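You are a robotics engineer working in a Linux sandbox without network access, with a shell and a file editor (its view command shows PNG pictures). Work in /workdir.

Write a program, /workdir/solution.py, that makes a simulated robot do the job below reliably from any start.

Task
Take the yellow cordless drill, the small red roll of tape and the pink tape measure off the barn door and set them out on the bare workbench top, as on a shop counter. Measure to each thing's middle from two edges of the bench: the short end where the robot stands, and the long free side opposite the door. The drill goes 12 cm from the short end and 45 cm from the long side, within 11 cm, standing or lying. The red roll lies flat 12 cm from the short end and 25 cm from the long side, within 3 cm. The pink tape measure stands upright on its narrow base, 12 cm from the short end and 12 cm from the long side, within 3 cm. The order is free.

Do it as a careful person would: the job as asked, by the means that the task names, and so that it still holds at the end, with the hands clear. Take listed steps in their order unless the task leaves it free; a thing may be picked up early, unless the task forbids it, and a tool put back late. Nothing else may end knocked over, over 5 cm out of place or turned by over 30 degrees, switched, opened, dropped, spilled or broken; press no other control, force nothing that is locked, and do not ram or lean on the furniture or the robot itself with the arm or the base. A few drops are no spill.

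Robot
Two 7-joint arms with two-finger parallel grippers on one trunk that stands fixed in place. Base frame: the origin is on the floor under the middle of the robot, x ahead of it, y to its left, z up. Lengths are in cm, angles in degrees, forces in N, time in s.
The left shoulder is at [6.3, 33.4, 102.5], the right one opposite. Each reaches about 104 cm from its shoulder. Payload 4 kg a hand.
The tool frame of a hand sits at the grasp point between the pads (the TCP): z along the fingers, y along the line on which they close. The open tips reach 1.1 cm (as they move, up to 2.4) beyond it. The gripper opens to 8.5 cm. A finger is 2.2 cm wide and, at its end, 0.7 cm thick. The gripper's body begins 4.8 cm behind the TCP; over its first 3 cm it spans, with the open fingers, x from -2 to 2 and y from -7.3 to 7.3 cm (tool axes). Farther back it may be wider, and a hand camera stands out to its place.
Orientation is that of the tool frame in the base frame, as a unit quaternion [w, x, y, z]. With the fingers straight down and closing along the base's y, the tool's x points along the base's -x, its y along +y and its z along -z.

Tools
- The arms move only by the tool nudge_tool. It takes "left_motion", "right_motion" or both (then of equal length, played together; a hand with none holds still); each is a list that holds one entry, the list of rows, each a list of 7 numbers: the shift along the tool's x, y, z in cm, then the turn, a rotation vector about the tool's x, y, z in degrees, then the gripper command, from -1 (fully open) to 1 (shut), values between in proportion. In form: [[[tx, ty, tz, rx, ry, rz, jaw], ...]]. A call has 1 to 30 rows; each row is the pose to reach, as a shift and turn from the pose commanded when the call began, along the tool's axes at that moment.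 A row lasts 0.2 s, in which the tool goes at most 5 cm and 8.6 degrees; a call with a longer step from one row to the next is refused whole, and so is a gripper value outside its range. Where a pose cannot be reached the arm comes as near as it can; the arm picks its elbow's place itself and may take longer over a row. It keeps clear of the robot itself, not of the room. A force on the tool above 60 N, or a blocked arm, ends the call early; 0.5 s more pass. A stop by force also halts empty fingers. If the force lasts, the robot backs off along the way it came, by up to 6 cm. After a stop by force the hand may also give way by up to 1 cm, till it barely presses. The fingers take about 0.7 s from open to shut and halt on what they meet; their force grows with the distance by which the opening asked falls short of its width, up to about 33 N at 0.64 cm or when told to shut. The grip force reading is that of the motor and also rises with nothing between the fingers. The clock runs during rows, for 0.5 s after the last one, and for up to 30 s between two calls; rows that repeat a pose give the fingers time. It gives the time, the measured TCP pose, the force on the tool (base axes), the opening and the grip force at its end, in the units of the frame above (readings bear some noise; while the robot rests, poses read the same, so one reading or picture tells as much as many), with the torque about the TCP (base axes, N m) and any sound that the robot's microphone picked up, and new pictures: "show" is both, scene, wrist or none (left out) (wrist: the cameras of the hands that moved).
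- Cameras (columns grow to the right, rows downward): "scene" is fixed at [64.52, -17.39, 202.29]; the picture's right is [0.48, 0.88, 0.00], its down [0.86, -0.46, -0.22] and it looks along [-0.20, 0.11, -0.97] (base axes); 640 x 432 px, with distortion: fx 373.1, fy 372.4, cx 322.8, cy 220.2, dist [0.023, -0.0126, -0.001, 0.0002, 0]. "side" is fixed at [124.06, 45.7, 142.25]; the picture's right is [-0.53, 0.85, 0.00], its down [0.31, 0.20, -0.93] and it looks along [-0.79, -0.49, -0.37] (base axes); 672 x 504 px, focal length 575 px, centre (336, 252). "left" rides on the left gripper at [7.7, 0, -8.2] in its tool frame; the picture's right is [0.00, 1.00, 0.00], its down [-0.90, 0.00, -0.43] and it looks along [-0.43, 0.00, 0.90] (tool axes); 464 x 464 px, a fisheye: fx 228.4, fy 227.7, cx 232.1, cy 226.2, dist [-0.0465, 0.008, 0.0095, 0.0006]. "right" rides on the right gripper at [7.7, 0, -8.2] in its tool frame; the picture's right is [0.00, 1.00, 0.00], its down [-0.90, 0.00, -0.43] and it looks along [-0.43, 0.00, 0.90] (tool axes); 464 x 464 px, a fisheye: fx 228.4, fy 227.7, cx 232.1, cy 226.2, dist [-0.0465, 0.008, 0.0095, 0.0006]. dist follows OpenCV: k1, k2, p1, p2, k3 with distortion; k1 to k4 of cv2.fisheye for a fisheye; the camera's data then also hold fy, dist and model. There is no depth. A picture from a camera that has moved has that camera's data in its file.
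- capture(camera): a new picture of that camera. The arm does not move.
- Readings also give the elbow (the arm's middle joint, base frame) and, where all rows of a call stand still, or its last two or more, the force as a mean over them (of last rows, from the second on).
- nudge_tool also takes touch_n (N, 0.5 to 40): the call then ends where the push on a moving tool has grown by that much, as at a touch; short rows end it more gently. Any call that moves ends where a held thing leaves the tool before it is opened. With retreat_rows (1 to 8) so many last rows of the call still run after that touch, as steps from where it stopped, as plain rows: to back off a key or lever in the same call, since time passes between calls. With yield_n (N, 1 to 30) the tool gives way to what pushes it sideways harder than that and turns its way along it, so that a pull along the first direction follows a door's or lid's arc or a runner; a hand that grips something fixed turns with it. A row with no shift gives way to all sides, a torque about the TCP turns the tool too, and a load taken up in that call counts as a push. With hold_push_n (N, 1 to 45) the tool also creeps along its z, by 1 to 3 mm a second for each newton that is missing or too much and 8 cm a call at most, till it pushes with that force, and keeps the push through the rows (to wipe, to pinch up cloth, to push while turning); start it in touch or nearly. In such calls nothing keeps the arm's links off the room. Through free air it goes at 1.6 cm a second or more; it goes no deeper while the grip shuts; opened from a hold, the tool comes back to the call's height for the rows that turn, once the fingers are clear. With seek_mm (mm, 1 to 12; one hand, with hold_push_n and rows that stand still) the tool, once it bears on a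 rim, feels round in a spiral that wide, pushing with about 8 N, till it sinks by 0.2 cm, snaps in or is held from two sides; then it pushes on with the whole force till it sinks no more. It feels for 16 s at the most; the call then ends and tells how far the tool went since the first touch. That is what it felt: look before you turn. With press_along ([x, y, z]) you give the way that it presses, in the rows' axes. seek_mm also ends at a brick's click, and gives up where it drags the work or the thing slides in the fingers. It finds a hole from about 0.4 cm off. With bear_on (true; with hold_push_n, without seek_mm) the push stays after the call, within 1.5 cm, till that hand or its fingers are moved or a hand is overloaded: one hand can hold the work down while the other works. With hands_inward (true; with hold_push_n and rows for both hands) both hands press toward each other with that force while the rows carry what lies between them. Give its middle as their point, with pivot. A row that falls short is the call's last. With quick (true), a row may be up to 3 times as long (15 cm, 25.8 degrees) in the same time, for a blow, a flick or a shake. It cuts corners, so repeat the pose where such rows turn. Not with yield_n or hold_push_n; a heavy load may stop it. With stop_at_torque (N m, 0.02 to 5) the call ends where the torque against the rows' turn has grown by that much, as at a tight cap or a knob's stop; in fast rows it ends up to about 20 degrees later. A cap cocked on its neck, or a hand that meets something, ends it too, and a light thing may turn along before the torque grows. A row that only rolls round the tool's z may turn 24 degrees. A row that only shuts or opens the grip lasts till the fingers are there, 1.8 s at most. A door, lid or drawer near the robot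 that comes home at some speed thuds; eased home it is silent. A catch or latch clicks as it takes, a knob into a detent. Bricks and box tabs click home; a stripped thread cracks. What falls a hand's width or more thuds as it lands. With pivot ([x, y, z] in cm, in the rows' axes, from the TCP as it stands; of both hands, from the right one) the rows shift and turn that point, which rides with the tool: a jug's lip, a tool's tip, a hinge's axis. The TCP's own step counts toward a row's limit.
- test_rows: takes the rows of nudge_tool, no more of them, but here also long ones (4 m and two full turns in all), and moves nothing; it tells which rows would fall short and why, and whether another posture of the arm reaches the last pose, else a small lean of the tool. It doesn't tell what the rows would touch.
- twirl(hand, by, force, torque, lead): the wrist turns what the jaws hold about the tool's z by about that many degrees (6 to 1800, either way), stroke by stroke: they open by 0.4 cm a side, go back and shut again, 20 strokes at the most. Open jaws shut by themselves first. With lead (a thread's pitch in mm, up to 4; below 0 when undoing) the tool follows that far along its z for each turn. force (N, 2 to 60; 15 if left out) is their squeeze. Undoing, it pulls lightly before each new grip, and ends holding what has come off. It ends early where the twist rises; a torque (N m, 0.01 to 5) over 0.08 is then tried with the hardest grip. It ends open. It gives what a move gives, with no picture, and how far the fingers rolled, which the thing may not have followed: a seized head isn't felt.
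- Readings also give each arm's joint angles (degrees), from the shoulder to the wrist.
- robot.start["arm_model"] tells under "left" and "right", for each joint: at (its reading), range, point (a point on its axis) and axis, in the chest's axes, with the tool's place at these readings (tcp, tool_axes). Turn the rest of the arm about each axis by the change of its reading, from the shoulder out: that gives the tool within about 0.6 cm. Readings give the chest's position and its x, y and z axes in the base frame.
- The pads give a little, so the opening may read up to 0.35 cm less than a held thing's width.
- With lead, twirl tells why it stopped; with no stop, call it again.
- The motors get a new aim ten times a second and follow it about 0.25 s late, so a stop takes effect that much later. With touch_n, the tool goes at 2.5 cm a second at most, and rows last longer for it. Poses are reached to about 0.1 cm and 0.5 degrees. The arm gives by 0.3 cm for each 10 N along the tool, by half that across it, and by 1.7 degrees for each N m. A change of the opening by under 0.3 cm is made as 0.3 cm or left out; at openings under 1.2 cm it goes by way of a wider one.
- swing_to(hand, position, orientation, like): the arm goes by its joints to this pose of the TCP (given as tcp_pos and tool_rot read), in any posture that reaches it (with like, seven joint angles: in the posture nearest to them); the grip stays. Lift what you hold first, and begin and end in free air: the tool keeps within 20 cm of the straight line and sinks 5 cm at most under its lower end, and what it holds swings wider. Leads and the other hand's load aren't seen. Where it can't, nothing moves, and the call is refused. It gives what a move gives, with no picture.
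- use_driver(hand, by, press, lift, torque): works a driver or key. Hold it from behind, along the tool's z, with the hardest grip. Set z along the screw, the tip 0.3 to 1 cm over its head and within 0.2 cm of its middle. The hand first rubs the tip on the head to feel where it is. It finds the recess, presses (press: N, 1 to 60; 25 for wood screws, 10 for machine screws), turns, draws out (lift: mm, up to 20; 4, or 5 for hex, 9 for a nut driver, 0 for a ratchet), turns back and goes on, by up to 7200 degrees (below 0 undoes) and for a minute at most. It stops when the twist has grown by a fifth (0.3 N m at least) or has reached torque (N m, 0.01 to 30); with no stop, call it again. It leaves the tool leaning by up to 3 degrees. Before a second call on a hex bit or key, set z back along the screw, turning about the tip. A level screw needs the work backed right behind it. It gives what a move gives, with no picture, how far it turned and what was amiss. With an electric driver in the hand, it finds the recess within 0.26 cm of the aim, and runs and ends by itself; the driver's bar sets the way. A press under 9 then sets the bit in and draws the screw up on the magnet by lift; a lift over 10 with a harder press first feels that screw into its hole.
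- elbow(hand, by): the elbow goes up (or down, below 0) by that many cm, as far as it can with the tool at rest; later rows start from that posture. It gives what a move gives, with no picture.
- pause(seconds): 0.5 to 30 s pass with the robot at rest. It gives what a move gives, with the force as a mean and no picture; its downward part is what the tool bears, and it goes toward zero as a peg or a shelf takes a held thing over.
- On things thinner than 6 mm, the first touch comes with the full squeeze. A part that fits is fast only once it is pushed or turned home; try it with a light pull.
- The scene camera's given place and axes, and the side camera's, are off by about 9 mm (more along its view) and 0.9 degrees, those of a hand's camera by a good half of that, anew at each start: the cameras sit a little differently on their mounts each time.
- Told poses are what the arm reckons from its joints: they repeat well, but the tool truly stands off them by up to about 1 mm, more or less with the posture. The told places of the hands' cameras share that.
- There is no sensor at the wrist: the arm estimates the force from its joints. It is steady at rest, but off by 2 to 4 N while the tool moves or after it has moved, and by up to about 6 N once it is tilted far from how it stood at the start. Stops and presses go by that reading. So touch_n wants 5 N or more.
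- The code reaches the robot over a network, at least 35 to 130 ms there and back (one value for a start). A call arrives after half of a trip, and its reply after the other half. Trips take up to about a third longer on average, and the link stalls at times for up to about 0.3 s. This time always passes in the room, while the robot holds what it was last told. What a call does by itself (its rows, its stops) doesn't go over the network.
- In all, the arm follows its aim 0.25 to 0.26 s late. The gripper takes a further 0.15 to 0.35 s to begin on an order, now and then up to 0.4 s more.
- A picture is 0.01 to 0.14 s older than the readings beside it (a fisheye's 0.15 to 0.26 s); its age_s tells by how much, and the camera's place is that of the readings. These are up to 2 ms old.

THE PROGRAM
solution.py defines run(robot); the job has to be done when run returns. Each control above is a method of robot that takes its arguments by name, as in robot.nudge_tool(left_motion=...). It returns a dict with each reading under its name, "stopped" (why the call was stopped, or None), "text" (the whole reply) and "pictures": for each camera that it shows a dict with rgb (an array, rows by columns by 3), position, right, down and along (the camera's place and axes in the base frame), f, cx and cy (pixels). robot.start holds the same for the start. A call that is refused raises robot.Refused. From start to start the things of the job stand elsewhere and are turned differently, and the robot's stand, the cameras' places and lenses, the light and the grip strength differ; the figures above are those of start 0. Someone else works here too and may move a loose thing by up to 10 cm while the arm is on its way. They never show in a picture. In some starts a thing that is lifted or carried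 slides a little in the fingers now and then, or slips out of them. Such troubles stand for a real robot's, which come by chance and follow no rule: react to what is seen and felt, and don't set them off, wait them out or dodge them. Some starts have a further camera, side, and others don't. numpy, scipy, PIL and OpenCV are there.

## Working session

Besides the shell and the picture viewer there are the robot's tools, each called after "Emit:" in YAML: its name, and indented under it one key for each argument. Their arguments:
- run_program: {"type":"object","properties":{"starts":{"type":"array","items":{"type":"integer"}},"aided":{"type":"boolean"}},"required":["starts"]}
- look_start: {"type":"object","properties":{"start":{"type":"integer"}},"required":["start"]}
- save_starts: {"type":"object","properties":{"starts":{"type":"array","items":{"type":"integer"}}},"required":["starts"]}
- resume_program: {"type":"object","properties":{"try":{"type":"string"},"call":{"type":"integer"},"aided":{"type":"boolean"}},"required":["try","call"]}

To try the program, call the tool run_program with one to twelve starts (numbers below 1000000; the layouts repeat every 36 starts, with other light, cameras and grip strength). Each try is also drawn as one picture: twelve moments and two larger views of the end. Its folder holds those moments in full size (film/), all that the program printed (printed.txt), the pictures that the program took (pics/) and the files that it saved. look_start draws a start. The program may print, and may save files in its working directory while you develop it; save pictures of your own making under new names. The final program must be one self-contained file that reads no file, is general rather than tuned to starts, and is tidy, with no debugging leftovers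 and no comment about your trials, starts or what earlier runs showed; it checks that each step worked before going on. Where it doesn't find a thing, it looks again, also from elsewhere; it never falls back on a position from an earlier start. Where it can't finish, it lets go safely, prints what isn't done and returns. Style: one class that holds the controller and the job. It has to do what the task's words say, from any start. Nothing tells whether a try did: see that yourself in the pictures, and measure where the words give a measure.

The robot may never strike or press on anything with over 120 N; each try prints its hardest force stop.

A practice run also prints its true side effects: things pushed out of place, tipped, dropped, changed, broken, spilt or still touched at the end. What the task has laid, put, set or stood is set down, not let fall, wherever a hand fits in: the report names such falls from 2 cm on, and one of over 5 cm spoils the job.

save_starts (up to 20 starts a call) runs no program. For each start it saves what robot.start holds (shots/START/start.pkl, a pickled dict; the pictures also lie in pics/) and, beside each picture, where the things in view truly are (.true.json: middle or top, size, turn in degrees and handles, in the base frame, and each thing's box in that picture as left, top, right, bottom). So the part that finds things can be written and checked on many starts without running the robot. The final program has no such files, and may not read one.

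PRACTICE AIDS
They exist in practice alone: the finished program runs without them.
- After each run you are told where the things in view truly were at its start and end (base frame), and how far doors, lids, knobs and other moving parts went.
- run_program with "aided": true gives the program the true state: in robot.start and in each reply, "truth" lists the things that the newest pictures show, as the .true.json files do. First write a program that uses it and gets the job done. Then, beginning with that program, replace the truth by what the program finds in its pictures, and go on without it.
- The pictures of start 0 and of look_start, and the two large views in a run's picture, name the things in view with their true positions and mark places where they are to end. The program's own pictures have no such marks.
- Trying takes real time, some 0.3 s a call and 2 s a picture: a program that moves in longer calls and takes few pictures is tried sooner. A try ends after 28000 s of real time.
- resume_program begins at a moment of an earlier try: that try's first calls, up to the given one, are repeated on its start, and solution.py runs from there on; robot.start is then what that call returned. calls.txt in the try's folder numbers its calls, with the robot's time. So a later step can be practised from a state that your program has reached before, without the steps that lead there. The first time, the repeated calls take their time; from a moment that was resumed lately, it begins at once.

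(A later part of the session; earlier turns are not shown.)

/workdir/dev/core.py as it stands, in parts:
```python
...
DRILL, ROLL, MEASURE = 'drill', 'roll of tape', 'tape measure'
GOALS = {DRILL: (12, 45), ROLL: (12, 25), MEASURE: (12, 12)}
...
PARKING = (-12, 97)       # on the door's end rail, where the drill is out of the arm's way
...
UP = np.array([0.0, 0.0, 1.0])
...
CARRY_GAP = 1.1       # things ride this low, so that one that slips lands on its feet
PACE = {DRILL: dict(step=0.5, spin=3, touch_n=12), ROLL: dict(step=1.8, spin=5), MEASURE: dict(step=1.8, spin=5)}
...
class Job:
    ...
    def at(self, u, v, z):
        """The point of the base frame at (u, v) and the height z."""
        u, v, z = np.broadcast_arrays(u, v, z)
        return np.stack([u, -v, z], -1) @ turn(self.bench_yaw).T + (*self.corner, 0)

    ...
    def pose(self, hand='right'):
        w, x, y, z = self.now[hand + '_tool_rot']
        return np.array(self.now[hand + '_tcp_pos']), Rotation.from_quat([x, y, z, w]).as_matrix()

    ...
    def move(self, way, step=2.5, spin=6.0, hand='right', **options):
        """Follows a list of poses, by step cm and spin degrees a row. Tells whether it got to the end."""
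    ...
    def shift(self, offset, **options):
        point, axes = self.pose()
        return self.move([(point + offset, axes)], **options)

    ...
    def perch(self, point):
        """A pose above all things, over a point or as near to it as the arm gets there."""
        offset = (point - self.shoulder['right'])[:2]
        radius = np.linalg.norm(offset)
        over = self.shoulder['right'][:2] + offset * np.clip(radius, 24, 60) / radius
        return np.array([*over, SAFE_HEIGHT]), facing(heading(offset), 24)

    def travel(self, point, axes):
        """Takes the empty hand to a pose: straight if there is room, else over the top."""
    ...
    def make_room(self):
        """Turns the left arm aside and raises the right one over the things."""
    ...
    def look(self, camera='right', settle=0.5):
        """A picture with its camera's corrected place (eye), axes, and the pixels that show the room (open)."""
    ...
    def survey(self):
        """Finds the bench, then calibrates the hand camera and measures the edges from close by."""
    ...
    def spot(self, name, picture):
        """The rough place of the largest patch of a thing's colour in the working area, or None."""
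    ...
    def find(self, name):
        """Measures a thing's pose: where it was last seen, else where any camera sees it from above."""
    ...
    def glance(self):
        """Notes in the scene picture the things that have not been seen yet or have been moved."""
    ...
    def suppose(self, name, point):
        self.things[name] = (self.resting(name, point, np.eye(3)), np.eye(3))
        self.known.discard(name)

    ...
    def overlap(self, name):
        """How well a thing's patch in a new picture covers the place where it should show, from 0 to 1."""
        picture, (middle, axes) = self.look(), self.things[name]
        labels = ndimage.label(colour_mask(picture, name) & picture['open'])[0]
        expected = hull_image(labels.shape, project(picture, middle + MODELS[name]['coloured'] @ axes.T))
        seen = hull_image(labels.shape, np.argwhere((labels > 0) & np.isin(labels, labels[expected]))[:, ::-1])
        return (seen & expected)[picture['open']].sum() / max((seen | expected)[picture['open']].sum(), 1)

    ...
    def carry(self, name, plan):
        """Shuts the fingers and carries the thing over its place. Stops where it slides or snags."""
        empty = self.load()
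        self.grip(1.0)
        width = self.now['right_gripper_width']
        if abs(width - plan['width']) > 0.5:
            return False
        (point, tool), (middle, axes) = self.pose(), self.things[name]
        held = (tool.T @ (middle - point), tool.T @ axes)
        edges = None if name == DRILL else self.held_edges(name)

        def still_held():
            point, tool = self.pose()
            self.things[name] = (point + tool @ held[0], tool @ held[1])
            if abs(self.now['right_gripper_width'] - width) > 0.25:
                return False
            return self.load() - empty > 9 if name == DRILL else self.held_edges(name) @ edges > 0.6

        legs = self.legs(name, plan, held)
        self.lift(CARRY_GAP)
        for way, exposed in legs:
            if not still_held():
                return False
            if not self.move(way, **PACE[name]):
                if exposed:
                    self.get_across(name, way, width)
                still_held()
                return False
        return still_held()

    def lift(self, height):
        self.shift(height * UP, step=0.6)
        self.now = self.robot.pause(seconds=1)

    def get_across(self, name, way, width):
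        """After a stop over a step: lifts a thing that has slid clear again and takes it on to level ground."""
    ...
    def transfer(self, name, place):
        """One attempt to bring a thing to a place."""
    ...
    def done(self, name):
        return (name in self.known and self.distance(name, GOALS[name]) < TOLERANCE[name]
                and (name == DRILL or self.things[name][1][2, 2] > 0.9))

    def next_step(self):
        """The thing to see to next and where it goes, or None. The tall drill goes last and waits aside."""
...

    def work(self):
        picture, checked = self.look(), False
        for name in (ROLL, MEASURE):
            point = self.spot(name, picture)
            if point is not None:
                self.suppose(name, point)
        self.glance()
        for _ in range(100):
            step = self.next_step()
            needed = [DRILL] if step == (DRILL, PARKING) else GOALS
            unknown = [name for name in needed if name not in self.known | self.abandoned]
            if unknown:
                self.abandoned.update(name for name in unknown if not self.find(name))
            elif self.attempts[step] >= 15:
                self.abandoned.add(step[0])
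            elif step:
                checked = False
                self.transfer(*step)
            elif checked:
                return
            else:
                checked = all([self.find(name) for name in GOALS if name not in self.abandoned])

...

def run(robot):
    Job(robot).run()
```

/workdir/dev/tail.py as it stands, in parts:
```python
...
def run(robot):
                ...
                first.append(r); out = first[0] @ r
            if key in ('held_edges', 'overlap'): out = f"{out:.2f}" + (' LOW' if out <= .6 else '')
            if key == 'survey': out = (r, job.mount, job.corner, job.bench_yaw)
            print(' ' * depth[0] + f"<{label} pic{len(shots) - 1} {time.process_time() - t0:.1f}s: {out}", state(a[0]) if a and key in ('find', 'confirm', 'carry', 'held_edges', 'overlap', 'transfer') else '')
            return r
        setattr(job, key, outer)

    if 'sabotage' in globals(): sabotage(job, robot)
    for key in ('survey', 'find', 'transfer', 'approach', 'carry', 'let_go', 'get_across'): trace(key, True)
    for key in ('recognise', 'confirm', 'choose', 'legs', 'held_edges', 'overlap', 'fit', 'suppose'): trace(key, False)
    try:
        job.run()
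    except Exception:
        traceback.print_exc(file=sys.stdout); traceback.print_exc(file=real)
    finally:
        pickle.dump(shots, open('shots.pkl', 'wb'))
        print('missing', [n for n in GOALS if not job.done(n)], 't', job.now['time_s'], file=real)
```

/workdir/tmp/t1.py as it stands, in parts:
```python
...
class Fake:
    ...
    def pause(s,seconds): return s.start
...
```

```bash
cd /workdir && python3 - <<'E'
s=open('dev/core.py').read()
def rep(a,b):
    global s
    assert s.count(a)==1,(s.count(a),a); s=s.replace(a,b)
rep('''        self.lift(CARRY_GAP)
        for way, exposed in legs:
            if not still_held():
                return False
            if not self.move(way, **PACE[name]):
                if exposed:
                    self.get_across(name, way, width)
                still_held()
                return False
        return still_held()

    def lift(self, height):
        self.shift(height * UP, step=0.6)
        self.now = self.robot.pause(seconds=1)
''','''        sag = self.lift(CARRY_GAP)
        for way, exposed in legs:
            if not still_held():
                return False
            if not self.move([(point - sag * UP, tool) for point, tool in way], **PACE[name]):
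                if exposed:
                    self.get_across(name, way, width)
                still_held()
                return False
            sag = 0
        return still_held()

    def lift(self, height):
        """Raises the hand. Gives the sag under the new load, which the arm makes up for on its next move."""
        goal = self.pose()[0][2] + height
        self.shift(height * UP, step=0.6)
        self.now = self.robot.pause(seconds=1)
        return np.clip(goal - self.pose()[0][2], 0, 0.7)
''')
rep(s[s.index("    def work(self):"):s.index("def run(robot):")],'''    def step_back(self):
        return self.travel(*self.perch(self.at(-2, 30, 0)))

    def review(self):
        """Steps back and looks whether all things still are where they were put."""
        self.step_back()
        moved = {name for name in self.known if self.overlap(name) < 0.35}
        self.known -= moved
        return not moved

    def work(self):
        picture, reviews = self.look(), 0
        for name in (ROLL, MEASURE):
            point = self.spot(name, picture)
            if point is not None:
                self.suppose(name, point)
        self.glance()
        for _ in range(100):
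            step = self.next_step()
            needed = [DRILL] if step == (DRILL, PARKING) else GOALS
            unknown = [name for name in needed if name not in self.known | self.abandoned]
            if unknown:
                self.abandoned.update(name for name in unknown if not self.find(name))
            elif self.attempts[step] >= 15:
                self.abandoned.add(step[0])
            elif step:
                self.transfer(*step)
            elif reviews < 3 and self.review():
                return
            elif reviews >= 3:
                break
            else:
                reviews += 1
        self.step_back()

    def run(self):
        try:
            if self.make_room() and self.survey():
                self.work()
            else:
                print('The bench could not be measured, so nothing was moved.')
        except Exception as error:
            print('Stopped early:', repr(error))
        missing = [name for name in GOALS if not self.done(name)]
        print('Not done: ' + ', '.join(missing) + ' not in place.' if missing else 'All three things are in place.')


''')
rep('''            elif reviews < 3 and self.review():
                return
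            elif reviews >= 3:
                break
            else:
                reviews += 1
''','''            elif reviews == 3:
                break
            elif self.review():
                return
            else:
                reviews += 1
''')
open('dev/core.py','w').write(s)
E
sed -i "s/for key in ('survey', 'find',/for key in ('review', 'survey', 'find',/" dev/tail.py; cat dev/core.py dev/tail.py > solution.py
```

```text
(no output)
```

Emit:
run_program:
  starts: [72,73,78,79,89,90]
  aided: true

```text
start 72: the simulator could not run this start; take another

start 73: the program ran to its end; ended at 295 s after 167 calls; force stops 0; side effects: none; picture: runs/013_start73/film.png
truly, at the start (base frame, cm): cordless drill middle [7.5, -55.8, 105.4], turned 67.0 degrees; workbench top top [116.3, -101.5, 86.0], turned 45.0 degrees; insulating tape middle [38.8, -80.3, 91.3], turned -15.0 degrees; tape measure middle [54.3, -86.7, 93.9], turned 45.0 degrees; drill gear slider middle [7.2, -55.6, 116.2], slid to 0.0 (shut 0.0, open 1.2); drill clutch collar middle [14.2, -58.6, 112.6], turned to 0.0 degrees (shut 0.0, open 240.0); drill chuck middle [17.7, -60.1, 112.6], turned to -0.0 degrees (shut 0.0, open 360.0); drill direction switch middle [8.1, -55.5, 108.9], slid to 0.5 (shut -0.5, open 0.5); chuck sleeve middle [17.8, -60.2, 112.6], turned to 0.0 degrees (shut 0.0, open 180.0); drill trigger middle [9.1, -56.5, 106.7], slid to -0.0 (shut 0.0, open 0.9); 35 mm Forstner bit middle [21.8, -61.8, 112.6], turned 67.0 degrees; black battery pack release key middle [12.5, -57.9, 95.3], turned to -0.0 degrees (shut 0.0, open 9.0); black battery pack middle [8.3, -56.1, 93.0], turned 67.0 degrees
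truly, at the end (base frame, cm): cordless drill middle [45.9, -53.5, 101.0], turned 63.0 degrees; workbench top top [116.3, -101.5, 86.0], turned 45.0 degrees; insulating tape middle [60.6, -39.7, 86.9], turned 33.0 degrees; tape measure middle [69.6, -30.5, 89.5], turned 92.0 degrees; drill gear slider middle [45.6, -53.3, 111.8], slid to 0.0 (shut 0.0, open 1.2); drill direction switch middle [46.5, -53.2, 104.5], slid to 0.5 (shut -0.5, open 0.5); drill clutch collar middle [52.4, -56.8, 108.2], turned to 0.0 degrees (shut 0.0, open 240.0); drill trigger middle [47.4, -54.3, 102.3], slid to -0.0 (shut 0.0, open 0.9); drill chuck middle [55.8, -58.5, 108.2], turned to -0.0 degrees (shut 0.0, open 360.0); chuck sleeve middle [55.9, -58.6, 108.2], turned to 0.0 degrees (shut 0.0, open 180.0); 35 mm Forstner bit middle [59.7, -60.6, 108.2], turned 63.0 degrees; black battery pack release key middle [50.7, -55.9, 90.9], turned to -0.0 degrees (shut 0.0, open 9.0); black battery pack middle [46.6, -53.9, 88.6], turned 63.0 degrees
truly, parts that move: drill gear slider slides from 0 (shut) to 12 (open) mm: 0 at the start, 0 to 0 on the way, 0 at the end; drill clutch collar turns from 0 (shut) to 240 (open) degrees: 0 at the start, 0 to 0 on the way, 0 at the end; drill chuck turns from 0 (shut) to 360 (open) degrees: -0 at the start, -0 to -0 on the way, -0 at the end; drill direction switch slides from -5 (shut) to 5 (open) mm: 5 at the start, 5 to 5 on the way, 5 at the end; chuck sleeve turns from 0 (shut) to 180 (open) degrees: 0 at the start, 0 to 0 on the way, 0 at the end; drill trigger slides from 0 (shut) to 9 (open) mm: -0 at the start, -0 to -0 on the way, -0 at the end; black battery pack release key turns from 0 (shut) to 9 (open) degrees: -0 at the start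, -0 to -0 on the way, -0 at the end
missing [] t 294.8

start 78: the program ran to its end; ended at 334 s after 196 calls; force stops 0; side effects: none; picture: runs/013_start78/film.png
truly, at the start (base frame, cm): cordless drill middle [29.8, -29.2, 105.4], turned 113.0 degrees; workbench top top [139.0, 15.6, 86.0], turned 90.0 degrees; insulating tape middle [49.3, -20.5, 91.3], turned 150.0 degrees; tape measure middle [92.0, -23.8, 93.9], turned 90.0 degrees; drill chuck middle [40.1, -24.9, 112.6], turned to -0.0 degrees (shut 0.0, open 360.0); chuck sleeve middle [40.2, -24.8, 112.6], turned to 0.0 degrees (shut 0.0, open 180.0); drill clutch collar middle [36.5, -26.4, 112.6], turned to 0.0 degrees (shut 0.0, open 240.0); drill gear slider middle [29.5, -29.4, 116.2], slid to 0.0 (shut 0.0, open 1.2); 35 mm Forstner bit middle [44.1, -23.1, 112.6], turned 113.0 degrees; drill direction switch middle [30.1, -28.6, 108.9], slid to 0.5 (shut -0.5, open 0.5); drill trigger middle [31.4, -28.5, 106.7], slid to -0.0 (shut 0.0, open 0.9); black battery pack release key middle [34.8, -27.1, 95.3], turned to -0.0 degrees (shut 0.0, open 9.0); black battery pack middle [30.6, -28.9, 93.0], turned 113.0 degrees
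truly, at the end (base frame, cm): cordless drill middle [54.2, -1.1, 101.0], turned 124.0 degrees; workbench top top [139.0, 15.6, 86.0], turned 90.0 degrees; insulating tape middle [55.1, 19.3, 86.9], turned -177.0 degrees; tape measure middle [55.7, 32.9, 89.5], turned 144.0 degrees; drill gear slider middle [53.9, -1.3, 111.8], slid to 0.0 (shut 0.0, open 1.2); drill clutch collar middle [60.3, 2.9, 108.2], turned to 0.0 degrees (shut 0.0, open 240.0); drill direction switch middle [54.3, -0.5, 104.5], slid to 0.5 (shut -0.5, open 0.5); drill chuck middle [63.5, 5.0, 108.2], turned to 0.0 degrees (shut 0.0, open 360.0); chuck sleeve middle [63.6, 5.1, 108.2], turned to 0.0 degrees (shut 0.0, open 180.0); drill trigger middle [55.7, -0.2, 102.3], slid to -0.0 (shut 0.0, open 0.9); 35 mm Forstner bit middle [67.2, 7.5, 108.2], turned 124.0 degrees; black battery pack release key middle [58.7, 1.8, 90.9], turned to -0.0 degrees (shut 0.0, open 9.0); black battery pack middle [54.9, -0.7, 88.6], turned 124.0 degrees
truly, parts that move: drill chuck turns from 0 (shut) to 360 (open) degrees: -0 at the start, -0 to -0 on the way, 0 at the end; chuck sleeve turns from 0 (shut) to 180 (open) degrees: 0 at the start, 0 to 0 on the way, 0 at the end; drill clutch collar turns from 0 (shut) to 240 (open) degrees: 0 at the start, 0 to 0 on the way, 0 at the end; drill gear slider slides from 0 (shut) to 12 (open) mm: 0 at the start, 0 to 0 on the way, 0 at the end; drill direction switch slides from -5 (shut) to 5 (open) mm: 5 at the start, 5 to 5 on the way, 5 at the end; drill trigger slides from 0 (shut) to 9 (open) mm: -0 at the start, -0 to -0 on the way, -0 at the end; black battery pack release key turns from 0 (shut) to 9 (open) degrees: -0 at the start, -0 to -0 on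 the way, -0 at the end; hanger wheel turns from 0 (shut) to 360 (open) degrees: 0 at the start, 0 to 0 on the way, 0 at the end
missing [] t 333.5

start 79: the program ran to its end; ended at 301 s after 176 calls; force stops 0; side effects: none; picture: runs/013_start79/film.png
truly, at the start (base frame, cm): cordless drill middle [4.0, -52.2, 105.4], turned 67.0 degrees; workbench top top [112.8, -98.0, 86.0], turned 45.0 degrees; insulating tape middle [27.1, -68.0, 91.3], turned -171.0 degrees; tape measure middle [47.1, -90.9, 93.9], turned 45.0 degrees; drill clutch collar middle [10.7, -55.1, 112.6], turned to 0.0 degrees (shut 0.0, open 240.0); drill chuck middle [14.2, -56.6, 112.6], turned to -0.0 degrees (shut 0.0, open 360.0); chuck sleeve middle [14.3, -56.6, 112.6], turned to 0.0 degrees (shut 0.0, open 180.0); drill gear slider middle [3.6, -52.1, 116.2], slid to 0.0 (shut 0.0, open 1.2); 35 mm Forstner bit middle [18.3, -58.3, 112.6], turned 67.0 degrees; drill direction switch middle [4.6, -51.9, 108.9], slid to 0.5 (shut -0.5, open 0.5); drill trigger middle [5.6, -52.9, 106.7], slid to -0.0 (shut 0.0, open 0.9); black battery pack release key middle [8.9, -54.3, 95.3], turned to -0.0 degrees (shut 0.0, open 9.0); black battery pack middle [4.7, -52.6, 93.0], turned 67.0 degrees
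truly, at the end (base frame, cm): cordless drill middle [42.3, -50.1, 101.0], turned 65.0 degrees; workbench top top [112.8, -98.0, 86.0], turned 45.0 degrees; insulating tape middle [56.9, -36.3, 86.9], turned -115.0 degrees; tape measure middle [66.0, -26.8, 89.5], turned 96.0 degrees; drill gear slider middle [42.0, -50.0, 111.8], slid to -0.0 (shut 0.0, open 1.2); drill direction switch middle [42.9, -49.9, 104.5], slid to 0.5 (shut -0.5, open 0.5); drill clutch collar middle [48.9, -53.2, 108.2], turned to 0.0 degrees (shut 0.0, open 240.0); drill trigger middle [43.9, -50.9, 102.3], slid to -0.0 (shut 0.0, open 0.9); drill chuck middle [52.3, -54.9, 108.2], turned to 0.0 degrees (shut 0.0, open 360.0); chuck sleeve middle [52.5, -54.9, 108.2], turned to 0.0 degrees (shut 0.0, open 180.0); 35 mm Forstner bit middle [56.3, -56.8, 108.2], turned 65.0 degrees; black battery pack release key middle [47.2, -52.4, 90.9], turned to -0.0 degrees (shut 0.0, open 9.0); black battery pack middle [43.1, -50.5, 88.6], turned 65.0 degrees
truly, parts that move: drill clutch collar turns from 0 (shut) to 240 (open) degrees: 0 at the start, 0 to 0 on the way, 0 at the end; drill chuck turns from 0 (shut) to 360 (open) degrees: -0 at the start, -0 to -0 on the way, 0 at the end; chuck sleeve turns from 0 (shut) to 180 (open) degrees: 0 at the start, 0 to 0 on the way, 0 at the end; drill gear slider slides from 0 (shut) to 12 (open) mm: 0 at the start, 0 to 0 on the way, -0 at the end; drill direction switch slides from -5 (shut) to 5 (open) mm: 5 at the start, 5 to 5 on the way, 5 at the end; drill trigger slides from 0 (shut) to 9 (open) mm: -0 at the start, -0 to -0 on the way, -0 at the end; black battery pack release key turns from 0 (shut) to 9 (open) degrees: -0 at the start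, -0 to -0 on the way, -0 at the end
missing [] t 300.7

start 89: the program ran to its end; ended at 286 s after 166 calls; force stops 0; side effects: none; picture: runs/013_start89/film.png
truly, at the start (base frame, cm): cordless drill middle [39.7, -29.1, 105.4], turned 112.0 degrees; insulating tape middle [57.3, -23.1, 91.3], turned 77.0 degrees; tape measure middle [70.8, -25.1, 93.9], turned 90.0 degrees; drill gear slider middle [39.4, -29.3, 116.2], slid to 0.0 (shut 0.0, open 1.2); drill direction switch middle [40.0, -28.5, 108.9], slid to 0.5 (shut -0.5, open 0.5); drill clutch collar middle [46.5, -26.4, 112.6], turned to 0.0 degrees (shut 0.0, open 240.0); drill trigger middle [41.4, -28.5, 106.7], slid to -0.0 (shut 0.0, open 0.9); drill chuck middle [50.0, -25.0, 112.6], turned to -0.0 degrees (shut 0.0, open 360.0); chuck sleeve middle [50.2, -24.9, 112.6], turned to 0.0 degrees (shut 0.0, open 180.0); 35 mm Forstner bit middle [54.2, -23.3, 112.6], turned 112.0 degrees; black battery pack release key middle [44.7, -27.1, 95.3], turned to -0.0 degrees (shut 0.0, open 9.0); black battery pack middle [40.5, -28.8, 93.0], turned 112.0 degrees
truly, at the end (base frame, cm): cordless drill middle [65.7, -0.4, 101.0], turned 118.0 degrees; workbench top top [149.0, 15.5, 86.0], turned 90.0 degrees; insulating tape middle [65.7, 19.7, 86.9], turned 107.0 degrees; tape measure middle [65.7, 32.7, 89.5], turned 137.0 degrees; drill gear slider middle [65.3, -0.5, 111.8], slid to 0.0 (shut 0.0, open 1.2); drill direction switch middle [65.8, 0.3, 104.5], slid to 0.5 (shut -0.5, open 0.5); drill clutch collar middle [72.0, 3.1, 108.2], turned to 0.0 degrees (shut 0.0, open 240.0); drill trigger middle [67.2, 0.5, 102.3], slid to -0.0 (shut 0.0, open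 0.9); drill chuck middle [75.4, 4.9, 108.2], turned to 0.0 degrees (shut 0.0, open 360.0); chuck sleeve middle [75.5, 5.0, 108.2], turned to 0.0 degrees (shut 0.0, open 180.0); 35 mm Forstner bit middle [79.3, 7.1, 108.2], turned 118.0 degrees; black battery pack release key middle [70.4, 2.2, 90.9], turned to -0.0 degrees (shut 0.0, open 9.0); black battery pack middle [66.4, 0.1, 88.6], turned 118.0 degrees
truly, parts that move: drill gear slider slides from 0 (shut) to 12 (open) mm: 0 at the start, 0 to 0 on the way, 0 at the end; drill direction switch slides from -5 (shut) to 5 (open) mm: 5 at the start, 5 to 5 on the way, 5 at the end; drill clutch collar turns from 0 (shut) to 240 (open) degrees: 0 at the start, 0 to 0 on the way, 0 at the end; drill trigger slides from 0 (shut) to 9 (open) mm: -0 at the start, -0 to -0 on the way, -0 at the end; drill chuck turns from 0 (shut) to 360 (open) degrees: -0 at the start, -0 to -0 on the way, 0 at the end; chuck sleeve turns from 0 (shut) to 180 (open) degrees: 0 at the start, 0 to 0 on the way, 0 at the end; black battery pack release key turns from 0 (shut) to 9 (open) degrees: -0 at the start, -0 to -0 on the way, -0 at the end
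missing [] t 286.4

start 90: the program ran to its end; ended at 293 s after 166 calls; force stops 0; side effects: none; picture: runs/013_start90/film.png
truly, at the start (base frame, cm): cordless drill middle [34.7, -34.1, 105.4], turned 112.0 degrees; insulating tape middle [74.1, -28.1, 91.3], turned -30.0 degrees; tape measure middle [81.8, -24.4, 93.9], turned 90.0 degrees; drill gear slider middle [34.4, -34.3, 116.2], slid to 0.0 (shut 0.0, open 1.2); drill clutch collar middle [41.5, -31.4, 112.6], turned to 0.0 degrees (shut 0.0, open 240.0); drill chuck middle [45.0, -30.0, 112.6], turned to -0.0 degrees (shut 0.0, open 360.0); chuck sleeve middle [45.2, -29.9, 112.6], turned to 0.0 degrees (shut 0.0, open 180.0); drill direction switch middle [35.0, -33.5, 108.9], slid to 0.5 (shut -0.5, open 0.5); drill trigger middle [36.4, -33.5, 106.7], slid to -0.0 (shut 0.0, open 0.9); 35 mm Forstner bit middle [49.2, -28.3, 112.6], turned 112.0 degrees; black battery pack release key middle [39.7, -32.1, 95.3], turned to -0.0 degrees (shut 0.0, open 9.0); black battery pack middle [35.5, -33.8, 93.0], turned 112.0 degrees
truly, at the end (base frame, cm): cordless drill middle [60.5, -5.4, 101.0], turned 117.0 degrees; workbench top top [144.0, 10.5, 86.0], turned 90.0 degrees; insulating tape middle [60.7, 14.8, 86.9], turned 6.0 degrees; tape measure middle [60.7, 27.6, 89.5], turned 138.0 degrees; drill gear slider middle [60.2, -5.6, 111.8], slid to 0.0 (shut 0.0, open 1.2); drill direction switch middle [60.6, -4.8, 104.5], slid to 0.5 (shut -0.5, open 0.5); drill clutch collar middle [67.0, -2.2, 108.2], turned to 0.0 degrees (shut 0.0, open 240.0); drill chuck middle [70.4, -0.4, 108.2], turned to 0.0 degrees (shut 0.0, open 360.0); chuck sleeve middle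 [70.5, -0.4, 108.2], turned to 0.0 degrees (shut 0.0, open 180.0); drill trigger middle [62.0, -4.7, 102.3], slid to -0.0 (shut 0.0, open 0.9); 35 mm Forstner bit middle [74.4, 1.6, 108.2], turned 117.0 degrees; black battery pack release key middle [65.3, -3.0, 90.9], turned to -0.0 degrees (shut 0.0, open 9.0); black battery pack middle [61.2, -5.1, 88.6], turned 117.0 degrees
truly, parts that move: drill gear slider slides from 0 (shut) to 12 (open) mm: 0 at the start, 0 to 0 on the way, 0 at the end; drill clutch collar turns from 0 (shut) to 240 (open) degrees: 0 at the start, 0 to 0 on the way, 0 at the end; drill chuck turns from 0 (shut) to 360 (open) degrees: -0 at the start, -0 to -0 on the way, 0 at the end; chuck sleeve turns from 0 (shut) to 180 (open) degrees: 0 at the start, 0 to 0 on the way, 0 at the end; drill direction switch slides from -5 (shut) to 5 (open) mm: 5 at the start, 5 to 5 on the way, 5 at the end; drill trigger slides from 0 (shut) to 9 (open) mm: -0 at the start, -0 to -0 on the way, -0 at the end; black battery pack release key turns from 0 (shut) to 9 (open) degrees: -0 at the start, -0 to -0 on the way, -0 at the end
missing [] t 292.9
```

```bash
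cd /workdir && ls runs | tail -20 && wc -l dev/core.py && sed -n 1,330p dev/core.py
```

```text
011_start15
011_start18
011_start19
011_start20
011_start23
011_start37
011_start38
011_start42
011_start43
011_start48
011_start57
012_start14
012_start50
012_start58
012_start93
013_start73
013_start78
013_start79
013_start89
013_start90
962 dev/core.py
"""Takes a drill, a roll of tape and a tape measure off a barn door and sets them out on a workbench.

The right arm does the job. Poses are in the base frame, in cm and degrees. Places on the furniture
are given as (u, v): the distances from the bench's short end and from its long free side.
"""

from collections import Counter
from itertools import combinations, product

import cv2
import numpy as np
from scipy import ndimage, sparse
from scipy.optimize import least_squares
from scipy.sparse.csgraph import dijkstra
from scipy.spatial.transform import Rotation, Slerp

DRILL, ROLL, MEASURE = 'drill', 'roll of tape', 'tape measure'
GOALS = {DRILL: (12, 45), ROLL: (12, 25), MEASURE: (12, 12)}
TOLERANCE = {DRILL: 3.5, ROLL: 1.5, MEASURE: 1.5}
PARKING = (-12, 97)       # on the door's end rail, where the drill is out of the arm's way
TURNING_SPOT = (7, 51)    # free places near the shoulder, where a fallen thing is turned and righted
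STANDING_SPOT = (14, 41)

# The furniture as boxes (u from, u to, v from, v to, top); later ones lie on earlier ones.
BENCH_TOP, DOOR_EDGE = 86.0, 60
FURNITURE = [(0, 190, 0, 60, BENCH_TOP), (-20, 190, 60, 152, 90.4), (-6, 190, 74, 138, 89.1)]
CLUTTER = [(26, 190, 26, 56, 92.0), (24, 40, 46, 54, 91.0), (30, 39, 48, 51, 101.0)]
MAP_U, MAP_V = np.arange(-59.5, 110), np.arange(-29.5, 160)

UP = np.array([0.0, 0.0, 1.0])
UPPER_ARM, FOREARM, HAND_LENGTH = 42.08, 31.43, 30.97
SAFE_HEIGHT = 126.0   # the hand passes over everything here
STANDOFF = 14.0
MISFIT = 0.3          # the most by which a model's outline may miss a thing's, on average
CARRY_GAP = 1.1       # things ride this low, so that one that slips lands on its feet
PACE = {DRILL: dict(step=0.5, spin=3, touch_n=12), ROLL: dict(step=1.8, spin=5), MEASURE: dict(step=1.8, spin=5)}

# Where the open gripper shows in the hand camera's picture, with a margin.
GRIPPER_IN_VIEW = np.array([
    (0, 464), (0, 325), (60, 300), (100, 290), (122, 252), (170, 252), (170, 352), (294, 352),
    (294, 252), (342, 252), (364, 290), (404, 300), (464, 325), (464, 464)])
BETWEEN_PADS = np.s_[200:400, 182:282]
ANGLES = np.radians(np.arange(0, 360, 7.5))
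COMPASS = np.array([np.cos(ANGLES), np.sin(ANGLES)])


def turn(degrees, axis=UP):
    return Rotation.from_rotvec(degrees * np.asarray(axis, float), degrees=True).as_matrix()


def heading(vector):
    return np.degrees(np.arctan2(vector[1], vector[0]))


def wrap(degrees):
    return (degrees + 180) % 360 - 180


def facing(yaw, tilt):
    """The tool's axes with the fingers down, leaning toward yaw by tilt, the camera on that side."""
    return turn(yaw) @ turn(-tilt, (0, 1, 0)) @ np.diag([1.0, -1.0, -1.0])


def ball_joint(axes):
    """The turns about z, y and z that make up a rotation, the first one within 90 degrees."""
    sign = 1 if axes[0, 2] >= 0 else -1
    return np.degrees([np.arctan2(sign * axes[1, 2], sign * axes[0, 2]), sign * np.arccos(axes[2, 2].clip(-1, 1)),
                       np.arctan2(sign * axes[2, 1], -sign * axes[2, 0])])


def grid(xs, ys, zs):
    return np.array(list(product(xs, ys, zs)), float)


def ring(radius, z):
    return np.c_[radius * COMPASS[:, ::3].T, np.full(16, z)]


def drill_housing():
    """The yellow part of the drill; x runs toward the bit along its axis, z is up."""
    square = np.sign(COMPASS[:, ::2]) * abs(COMPASS[:, ::2]) ** 0.8
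    sections = [(-3.8, 3.1, 3.2), (-1.5, 3.05, 3.55), (2.5, 3.1, 3.4), (3.0, 2.9, 3.0)]
    return np.array([(x, wide * y, high * z) for x, wide, high in sections for y, z in square.T])


def measure_case():
    """The pink case of the tape measure; x runs toward the lock slider, z is up from the base."""
    arc, points = COMPASS[:, :13:2].T, []
    for inset, half in ((0, 1.35), (0.17, 1.73), (0.55, 1.9)):
        profile = np.vstack([(0.7, 1.1) + (2.56 - inset) * arc, (-2.29, 2.08) + (1.58 - inset) * arc * (-1, 1),
                             (inset - 3.87, inset - 3.5), (3.26 - inset, inset - 3.5)])
        points += [(x, 0.09 + y, z) for x, z in profile for y in (-half, half)]
    return np.array(points)


# coloured: the hull of the coloured part; body: the hull of the whole thing; rests: the ways it can
# rest; marks: (point, normal, whether it is coloured), which tell front from back; pitches: the
# parts of a quarter turn that right it when it has fallen; foot: the radius that needs level ground.
MODELS = {
    DRILL: dict(
        coloured=drill_housing(),
        body=np.vstack([grid((-4.9, 0.8, 6.5), (-3.7, 0, 3.7), (-22.2,)), grid((-6.4, 8), (-3.4, 3.4), (-3.4, 4)),
                        grid((14, 20), (-2, 2), (-2, 2))]),
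        rests=[np.eye(3)],
        marks=[((1.3, 0, 3.4), UP, False), ((-2.2, 0, 3.4), UP, True)],
        pitches=[1.0],
        foot=4),
    ROLL: dict(
        coloured=np.vstack([ring(3.17, -1.0) @ turn(a) for a in (0, 11)] + [ring(3.17, 1.0) @ turn(a) for a in (0, 11)]),
        body=np.vstack([ring(3.1, -0.95), ring(3.1, 0.95)]),
        rests=[np.eye(3), turn(90, (1, 0, 0))],
        marks=[],
        pitches=[1.0, 0.67],
        foot=2),
    MEASURE: dict(
        coloured=measure_case(),
        body=grid((-3.8, 0, 3.8), (-1.9, 1.9), (-3.5, 3.5)),
        rests=[np.eye(3), turn(90, (1, 0, 0)), turn(-90, (1, 0, 0)), turn(180, (1, 0, 0)), turn(-90, (0, 1, 0))],
        marks=[((3.5, 0.1, 0), (1, 0, 0), False), ((-3.87, 0.1, 0), (-1, 0, 0), True)],
        pitches=[1.0, 0.88],
        foot=2),
}

# Points on the open gripper, the camera and the wrist, in the tool's axes.
HAND = np.vstack([grid((-1.1, 1.1), (-5, 5), (1.1,)), grid((-1.1, 1.1), (-6.2, 6.2), (-2.5,)),
                  grid((-2, 2), (-7.3, -3.5, 0, 3.5, 7.3), (-4.8, -7.8)), grid((5.5, 10), (-2.5, 2.5), (-7, -11))]
                 + [ring(radius, z)[::2] for radius, z in ((4.5, -11), (5, -16), (5.5, -21), (5.5, -26), (6, -32))])


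def project(picture, points):
    """The pixels at which points of the base frame show."""
    x, y, z = np.moveaxis((points - picture['eye']) @ picture['axes'].T, -1, 0)
    if picture.get('model') == 'fisheye':
        radius = np.hypot(x, y) + 1e-9
        angle = np.arctan2(radius, z)
        scale = angle * np.polyval([*picture['dist'][::-1], 1], angle ** 2) / radius
        x, y = x * scale, y * scale
    else:
        k1, k2, p1, p2, k3 = picture.get('dist', np.zeros(5))
        x, y = x / np.maximum(z, 1), y / np.maximum(z, 1)
        r2 = np.minimum(x * x + y * y, 2.5)
        scale = np.polyval([k3, k2, k1, 1], r2)
        x, y = (x * scale + 2 * p1 * x * y + p2 * (r2 + 2 * x * x), y * scale + 2 * p2 * x * y + p1 * (r2 + 2 * y * y))
    return np.stack([picture['f'] * x + picture['cx'], picture.get('fy', picture['f']) * y + picture['cy']], -1)


def rays(picture, pixels):
    """The unit directions, in the base frame, in which pixels look."""
    matrix = np.array([[picture['f'], 0, picture['cx']], [0, picture.get('fy', picture['f']), picture['cy']], [0, 0, 1]])
    undistort = cv2.fisheye.undistortPoints if picture.get('model') == 'fisheye' else cv2.undistortPoints
    flat = undistort(np.array(pixels, float).reshape(-1, 1, 2), matrix, np.array(picture.get('dist', np.zeros(5)), float))
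    along = np.c_[flat.reshape(-1, 2), np.ones(len(flat))] @ picture['axes']
    return along / np.linalg.norm(along, axis=1, keepdims=True)


def sample(picture, image, points):
    """The values of an image of the picture at a 2-D array of points; nan where they are hidden."""
    pixels = project(picture, points).astype(np.float32)
    shown = np.where(picture['open'], image, np.nan).astype(np.float32)
    return cv2.remap(shown, pixels[..., 0], pixels[..., 1], cv2.INTER_LINEAR, borderValue=np.nan)


def channels(picture, blur, black):
    """Red, green and blue, smoothed and raised so that their ratios keep calm in the dark."""
    return np.moveaxis(cv2.GaussianBlur(picture['rgb'].astype(np.float32), (0, 0), blur) + black, -1, 0)


def hull_image(shape, pixels):
    image = np.zeros(shape, np.uint8)
    if len(pixels):
        cv2.fillConvexPoly(image, cv2.convexHull(np.round(pixels).astype(np.int32)), 1)
    return image > 0


def colour_mask(picture, name):
    """Pixels of the thing's colour, with the highlights that border on them."""
    red, green, blue = channels(picture, 0.8, 6)
    a, b = np.log(red / green), np.log(blue / green)
    shade = red < 0.33 * ndimage.maximum_filter(red, 61)    # takes on a tinge from bright things beside it
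    if name == DRILL:
        sure, glare = (b < -0.62) & (a < -0.45 * b), (b < -0.3) & (a < -0.25 * b)
    elif name == ROLL:
        sure, glare = (a > 0.6 + 0.3 * shade) & (b > -0.4) & (b < 0.45 * a - 0.15), (a > 0.42) & (abs(b) < 0.3 * a)
    else:
        sure, glare = (a > 0.25) & (a < 0.95) & (b > 0.12 + 0.1 * shade), (a > 0.12) & (b > 0.1)
    sure = ndimage.binary_opening(sure & (red > 36), np.ones((2, 2)))
    return ndimage.binary_propagation(sure, mask=sure | (glare & (red > 190)))


class Job:
    """Finds the bench and the things, and carries one thing after the other to its place."""

    def __init__(self, robot):
        self.robot = robot
        self.now = robot.start
        chest, axes = np.array(self.now['chest position']), np.array(self.now['chest axes'])
        self.shoulder = {hand: chest + np.array(self.now['arm_model'][hand]['point'][1]) @ axes
                         for hand in ('left', 'right')}
        self.jaw = -1.0
        self.mount = np.zeros(6)         # how the hand camera sits off its given place and axes
        self.corner, self.bench_yaw = np.zeros(2), 0.0
        self.floor_plan = self.draw(np.zeros((len(MAP_U), len(MAP_V))), FURNITURE)
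        self.things = {}                 # name: (middle, axes)
        self.known = set()               # things whose pose a close look has confirmed
        self.in_scene = {}               # name: where the scene camera last saw it
        self.attempts = Counter()        # (name, place): how often that has been tried
        self.abandoned = set()

    # ---- The bench's frame and the map of heights ----

    def at(self, u, v, z):
        """The point of the base frame at (u, v) and the height z."""
        u, v, z = np.broadcast_arrays(u, v, z)
        return np.stack([u, -v, z], -1) @ turn(self.bench_yaw).T + (*self.corner, 0)

    def uv(self, points):
        return ((points - (*self.corner, 0)) @ turn(self.bench_yaw))[..., :2] * (1, -1)

    def cells(self, points):
        index = np.round(self.uv(points) - (MAP_U[0], MAP_V[0])).astype(int)
        return index[..., 0].clip(0, len(MAP_U) - 1), index[..., 1].clip(0, len(MAP_V) - 1)

    @staticmethod
    def draw(heights, boxes):
        heights = heights.copy()
        for u0, u1, v0, v1, top in boxes:
            heights[np.ix_((u0 < MAP_U) & (MAP_U < u1), (v0 < MAP_V) & (MAP_V < v1))] = top
        return heights

    def terrain(self, margin, without=None):
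        """The map of the highest thing within a margin of each cell."""
        heights = self.draw(self.floor_plan, CLUTTER)
        for name, (middle, axes) in self.things.items():
            if name != without:
                body = MODELS[name]['body'] @ axes.T
                if name not in self.known:
                    body = ring(np.hypot(*body.T[:2]).max() + 1, body[:, 2].max())
                cover = hull_image(heights.shape, np.stack(self.cells(middle + body)[::-1], -1))
                heights = np.maximum(heights, cover * (middle + body)[:, 2].max())
        return self.widen(heights, margin)

    @staticmethod
    def widen(heights, radius):
        span = np.arange(-radius, radius + 1)
        return cv2.dilate(heights, (np.hypot(*np.meshgrid(span, span)) <= radius + 0.3).astype(np.uint8))

    def sunk(self, points, heights):
        """How far the deepest of the points lies below the map of heights."""
        return (heights[self.cells(points)] - points[..., 2]).max(-1)

    def resting(self, name, point, axes):
        """The middle of a thing that rests on the furniture below a point."""
        ground = max(self.floor_plan[self.cells(point)], BENCH_TOP)
        return np.array([*point[:2], ground - (MODELS[name]['body'] @ axes[2]).min()])

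    # ---- Moving ----

    def pose(self, hand='right'):
        w, x, y, z = self.now[hand + '_tool_rot']
        return np.array(self.now[hand + '_tcp_pos']), Rotation.from_quat([x, y, z, w]).as_matrix()

    def azimuth(self, point, hand='right'):
        return heading(point - self.shoulder[hand])

    def joints(self, point, axes):
        """The right arm's joint angles with the elbow up, or None if the pose is not well in reach."""
        wrist = point - HAND_LENGTH * axes[:, 2] - self.shoulder['right']
        reach = np.linalg.norm(wrist)
        if not 30 < reach < 71.5 or np.hypot(*wrist[:2]) < 7:
            return None
        elbow = np.arccos((reach ** 2 - UPPER_ARM ** 2 - FOREARM ** 2) / (2 * UPPER_ARM * FOREARM))
        lift = np.arccos(wrist[2] / reach) - np.arcsin(FOREARM * np.sin(elbow) / reach)
        elbow, lift = np.degrees([elbow, lift])
        for swivel in (0, 20, -20, 40, -40):
            upper_arm = turn(swivel, wrist / reach) @ turn(heading(wrist)) @ turn(lift, (0, 1, 0))
            first = ball_joint(turn(-heading(wrist)) @ upper_arm) + (heading(wrist), 0, 0)
            last = ball_joint((upper_arm @ turn(elbow, (0, 1, 0))).T @ axes @ turn(180))
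            if abs(first[0]) < 165 and abs(last[1]) < 114 and abs(last[2]) < 160:
                return np.r_[first * (1, 1, -1), elbow, last * (-1, 1, -1)]
        return None

    def move(self, way, step=2.5, spin=6.0, hand='right', **options):
        """Follows a list of poses, by step cm and spin degrees a row. Tells whether it got to the end."""
        points, axes = (np.array(part) for part in zip(self.pose(hand), *way))
        turns = Rotation.from_matrix(axes)
        effort = np.maximum(np.linalg.norm(np.diff(points, axis=0), axis=1) / step,
                            np.degrees((turns[:-1].inv() * turns[1:]).magnitude()) / spin)
        clock = np.r_[0, np.cumsum(effort + 1e-6)]
        ticks = np.linspace(0, clock[-1], int(np.ceil(clock[-1])) + 1)[1:]
        points = np.stack([np.interp(ticks, clock, column) for column in points.T], -1)
        turns = Slerp(clock, turns)(ticks)
        jaw = self.jaw if hand == 'right' else -1.0
        for first in range(0, len(ticks), 30):
            here, tool = self.pose(hand)
            goals = points[first:first + 30]
            spins = (Rotation.from_matrix(tool.T) * turns[first:first + 30]).as_rotvec(degrees=True)
            rows = np.c_[(goals - here) @ tool, spins, np.full(len(goals), jaw)]
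            try:
                self.now = self.robot.nudge_tool(**{hand + '_motion': [rows.tolist()]}, **options)
            except self.robot.Refused:
                return False
            if self.now['stopped'] or np.linalg.norm(self.pose(hand)[0] - goals[-1]) > 1.2:
                return False
        return True

    def shift(self, offset, **options):
        point, axes = self.pose()
        return self.move([(point + offset, axes)], **options)

    def grip(self, jaw):
        self.jaw = jaw
        self.now = self.robot.nudge_tool(right_motion=[[[0, 0, 0, 0, 0, 0, jaw]] * 2])

    def swing(self, point, axes):
        """Goes through free air to a pose, and arrives with the elbow up."""
        angles = self.joints(point, axes)
        if angles is None:
            return self.move([(point, axes)])
        x, y, z, w = Rotation.from_matrix(axes).as_quat().tolist()
        try:
            self.now = self.robot.swing_to(hand='right', position=point.tolist(), orientation=[w, x, y, z],
                                           like=angles.tolist())
        except self.robot.Refused:
            return self.move([(point, axes)])
        return not self.now['stopped'] and np.linalg.norm(self.pose()[0] - point) < 1.2

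    def perch(self, point):
        """A pose above all things, over a point or as near to it as the arm gets there."""
        offset = (point - self.shoulder['right'])[:2]
        radius = np.linalg.norm(offset)
```

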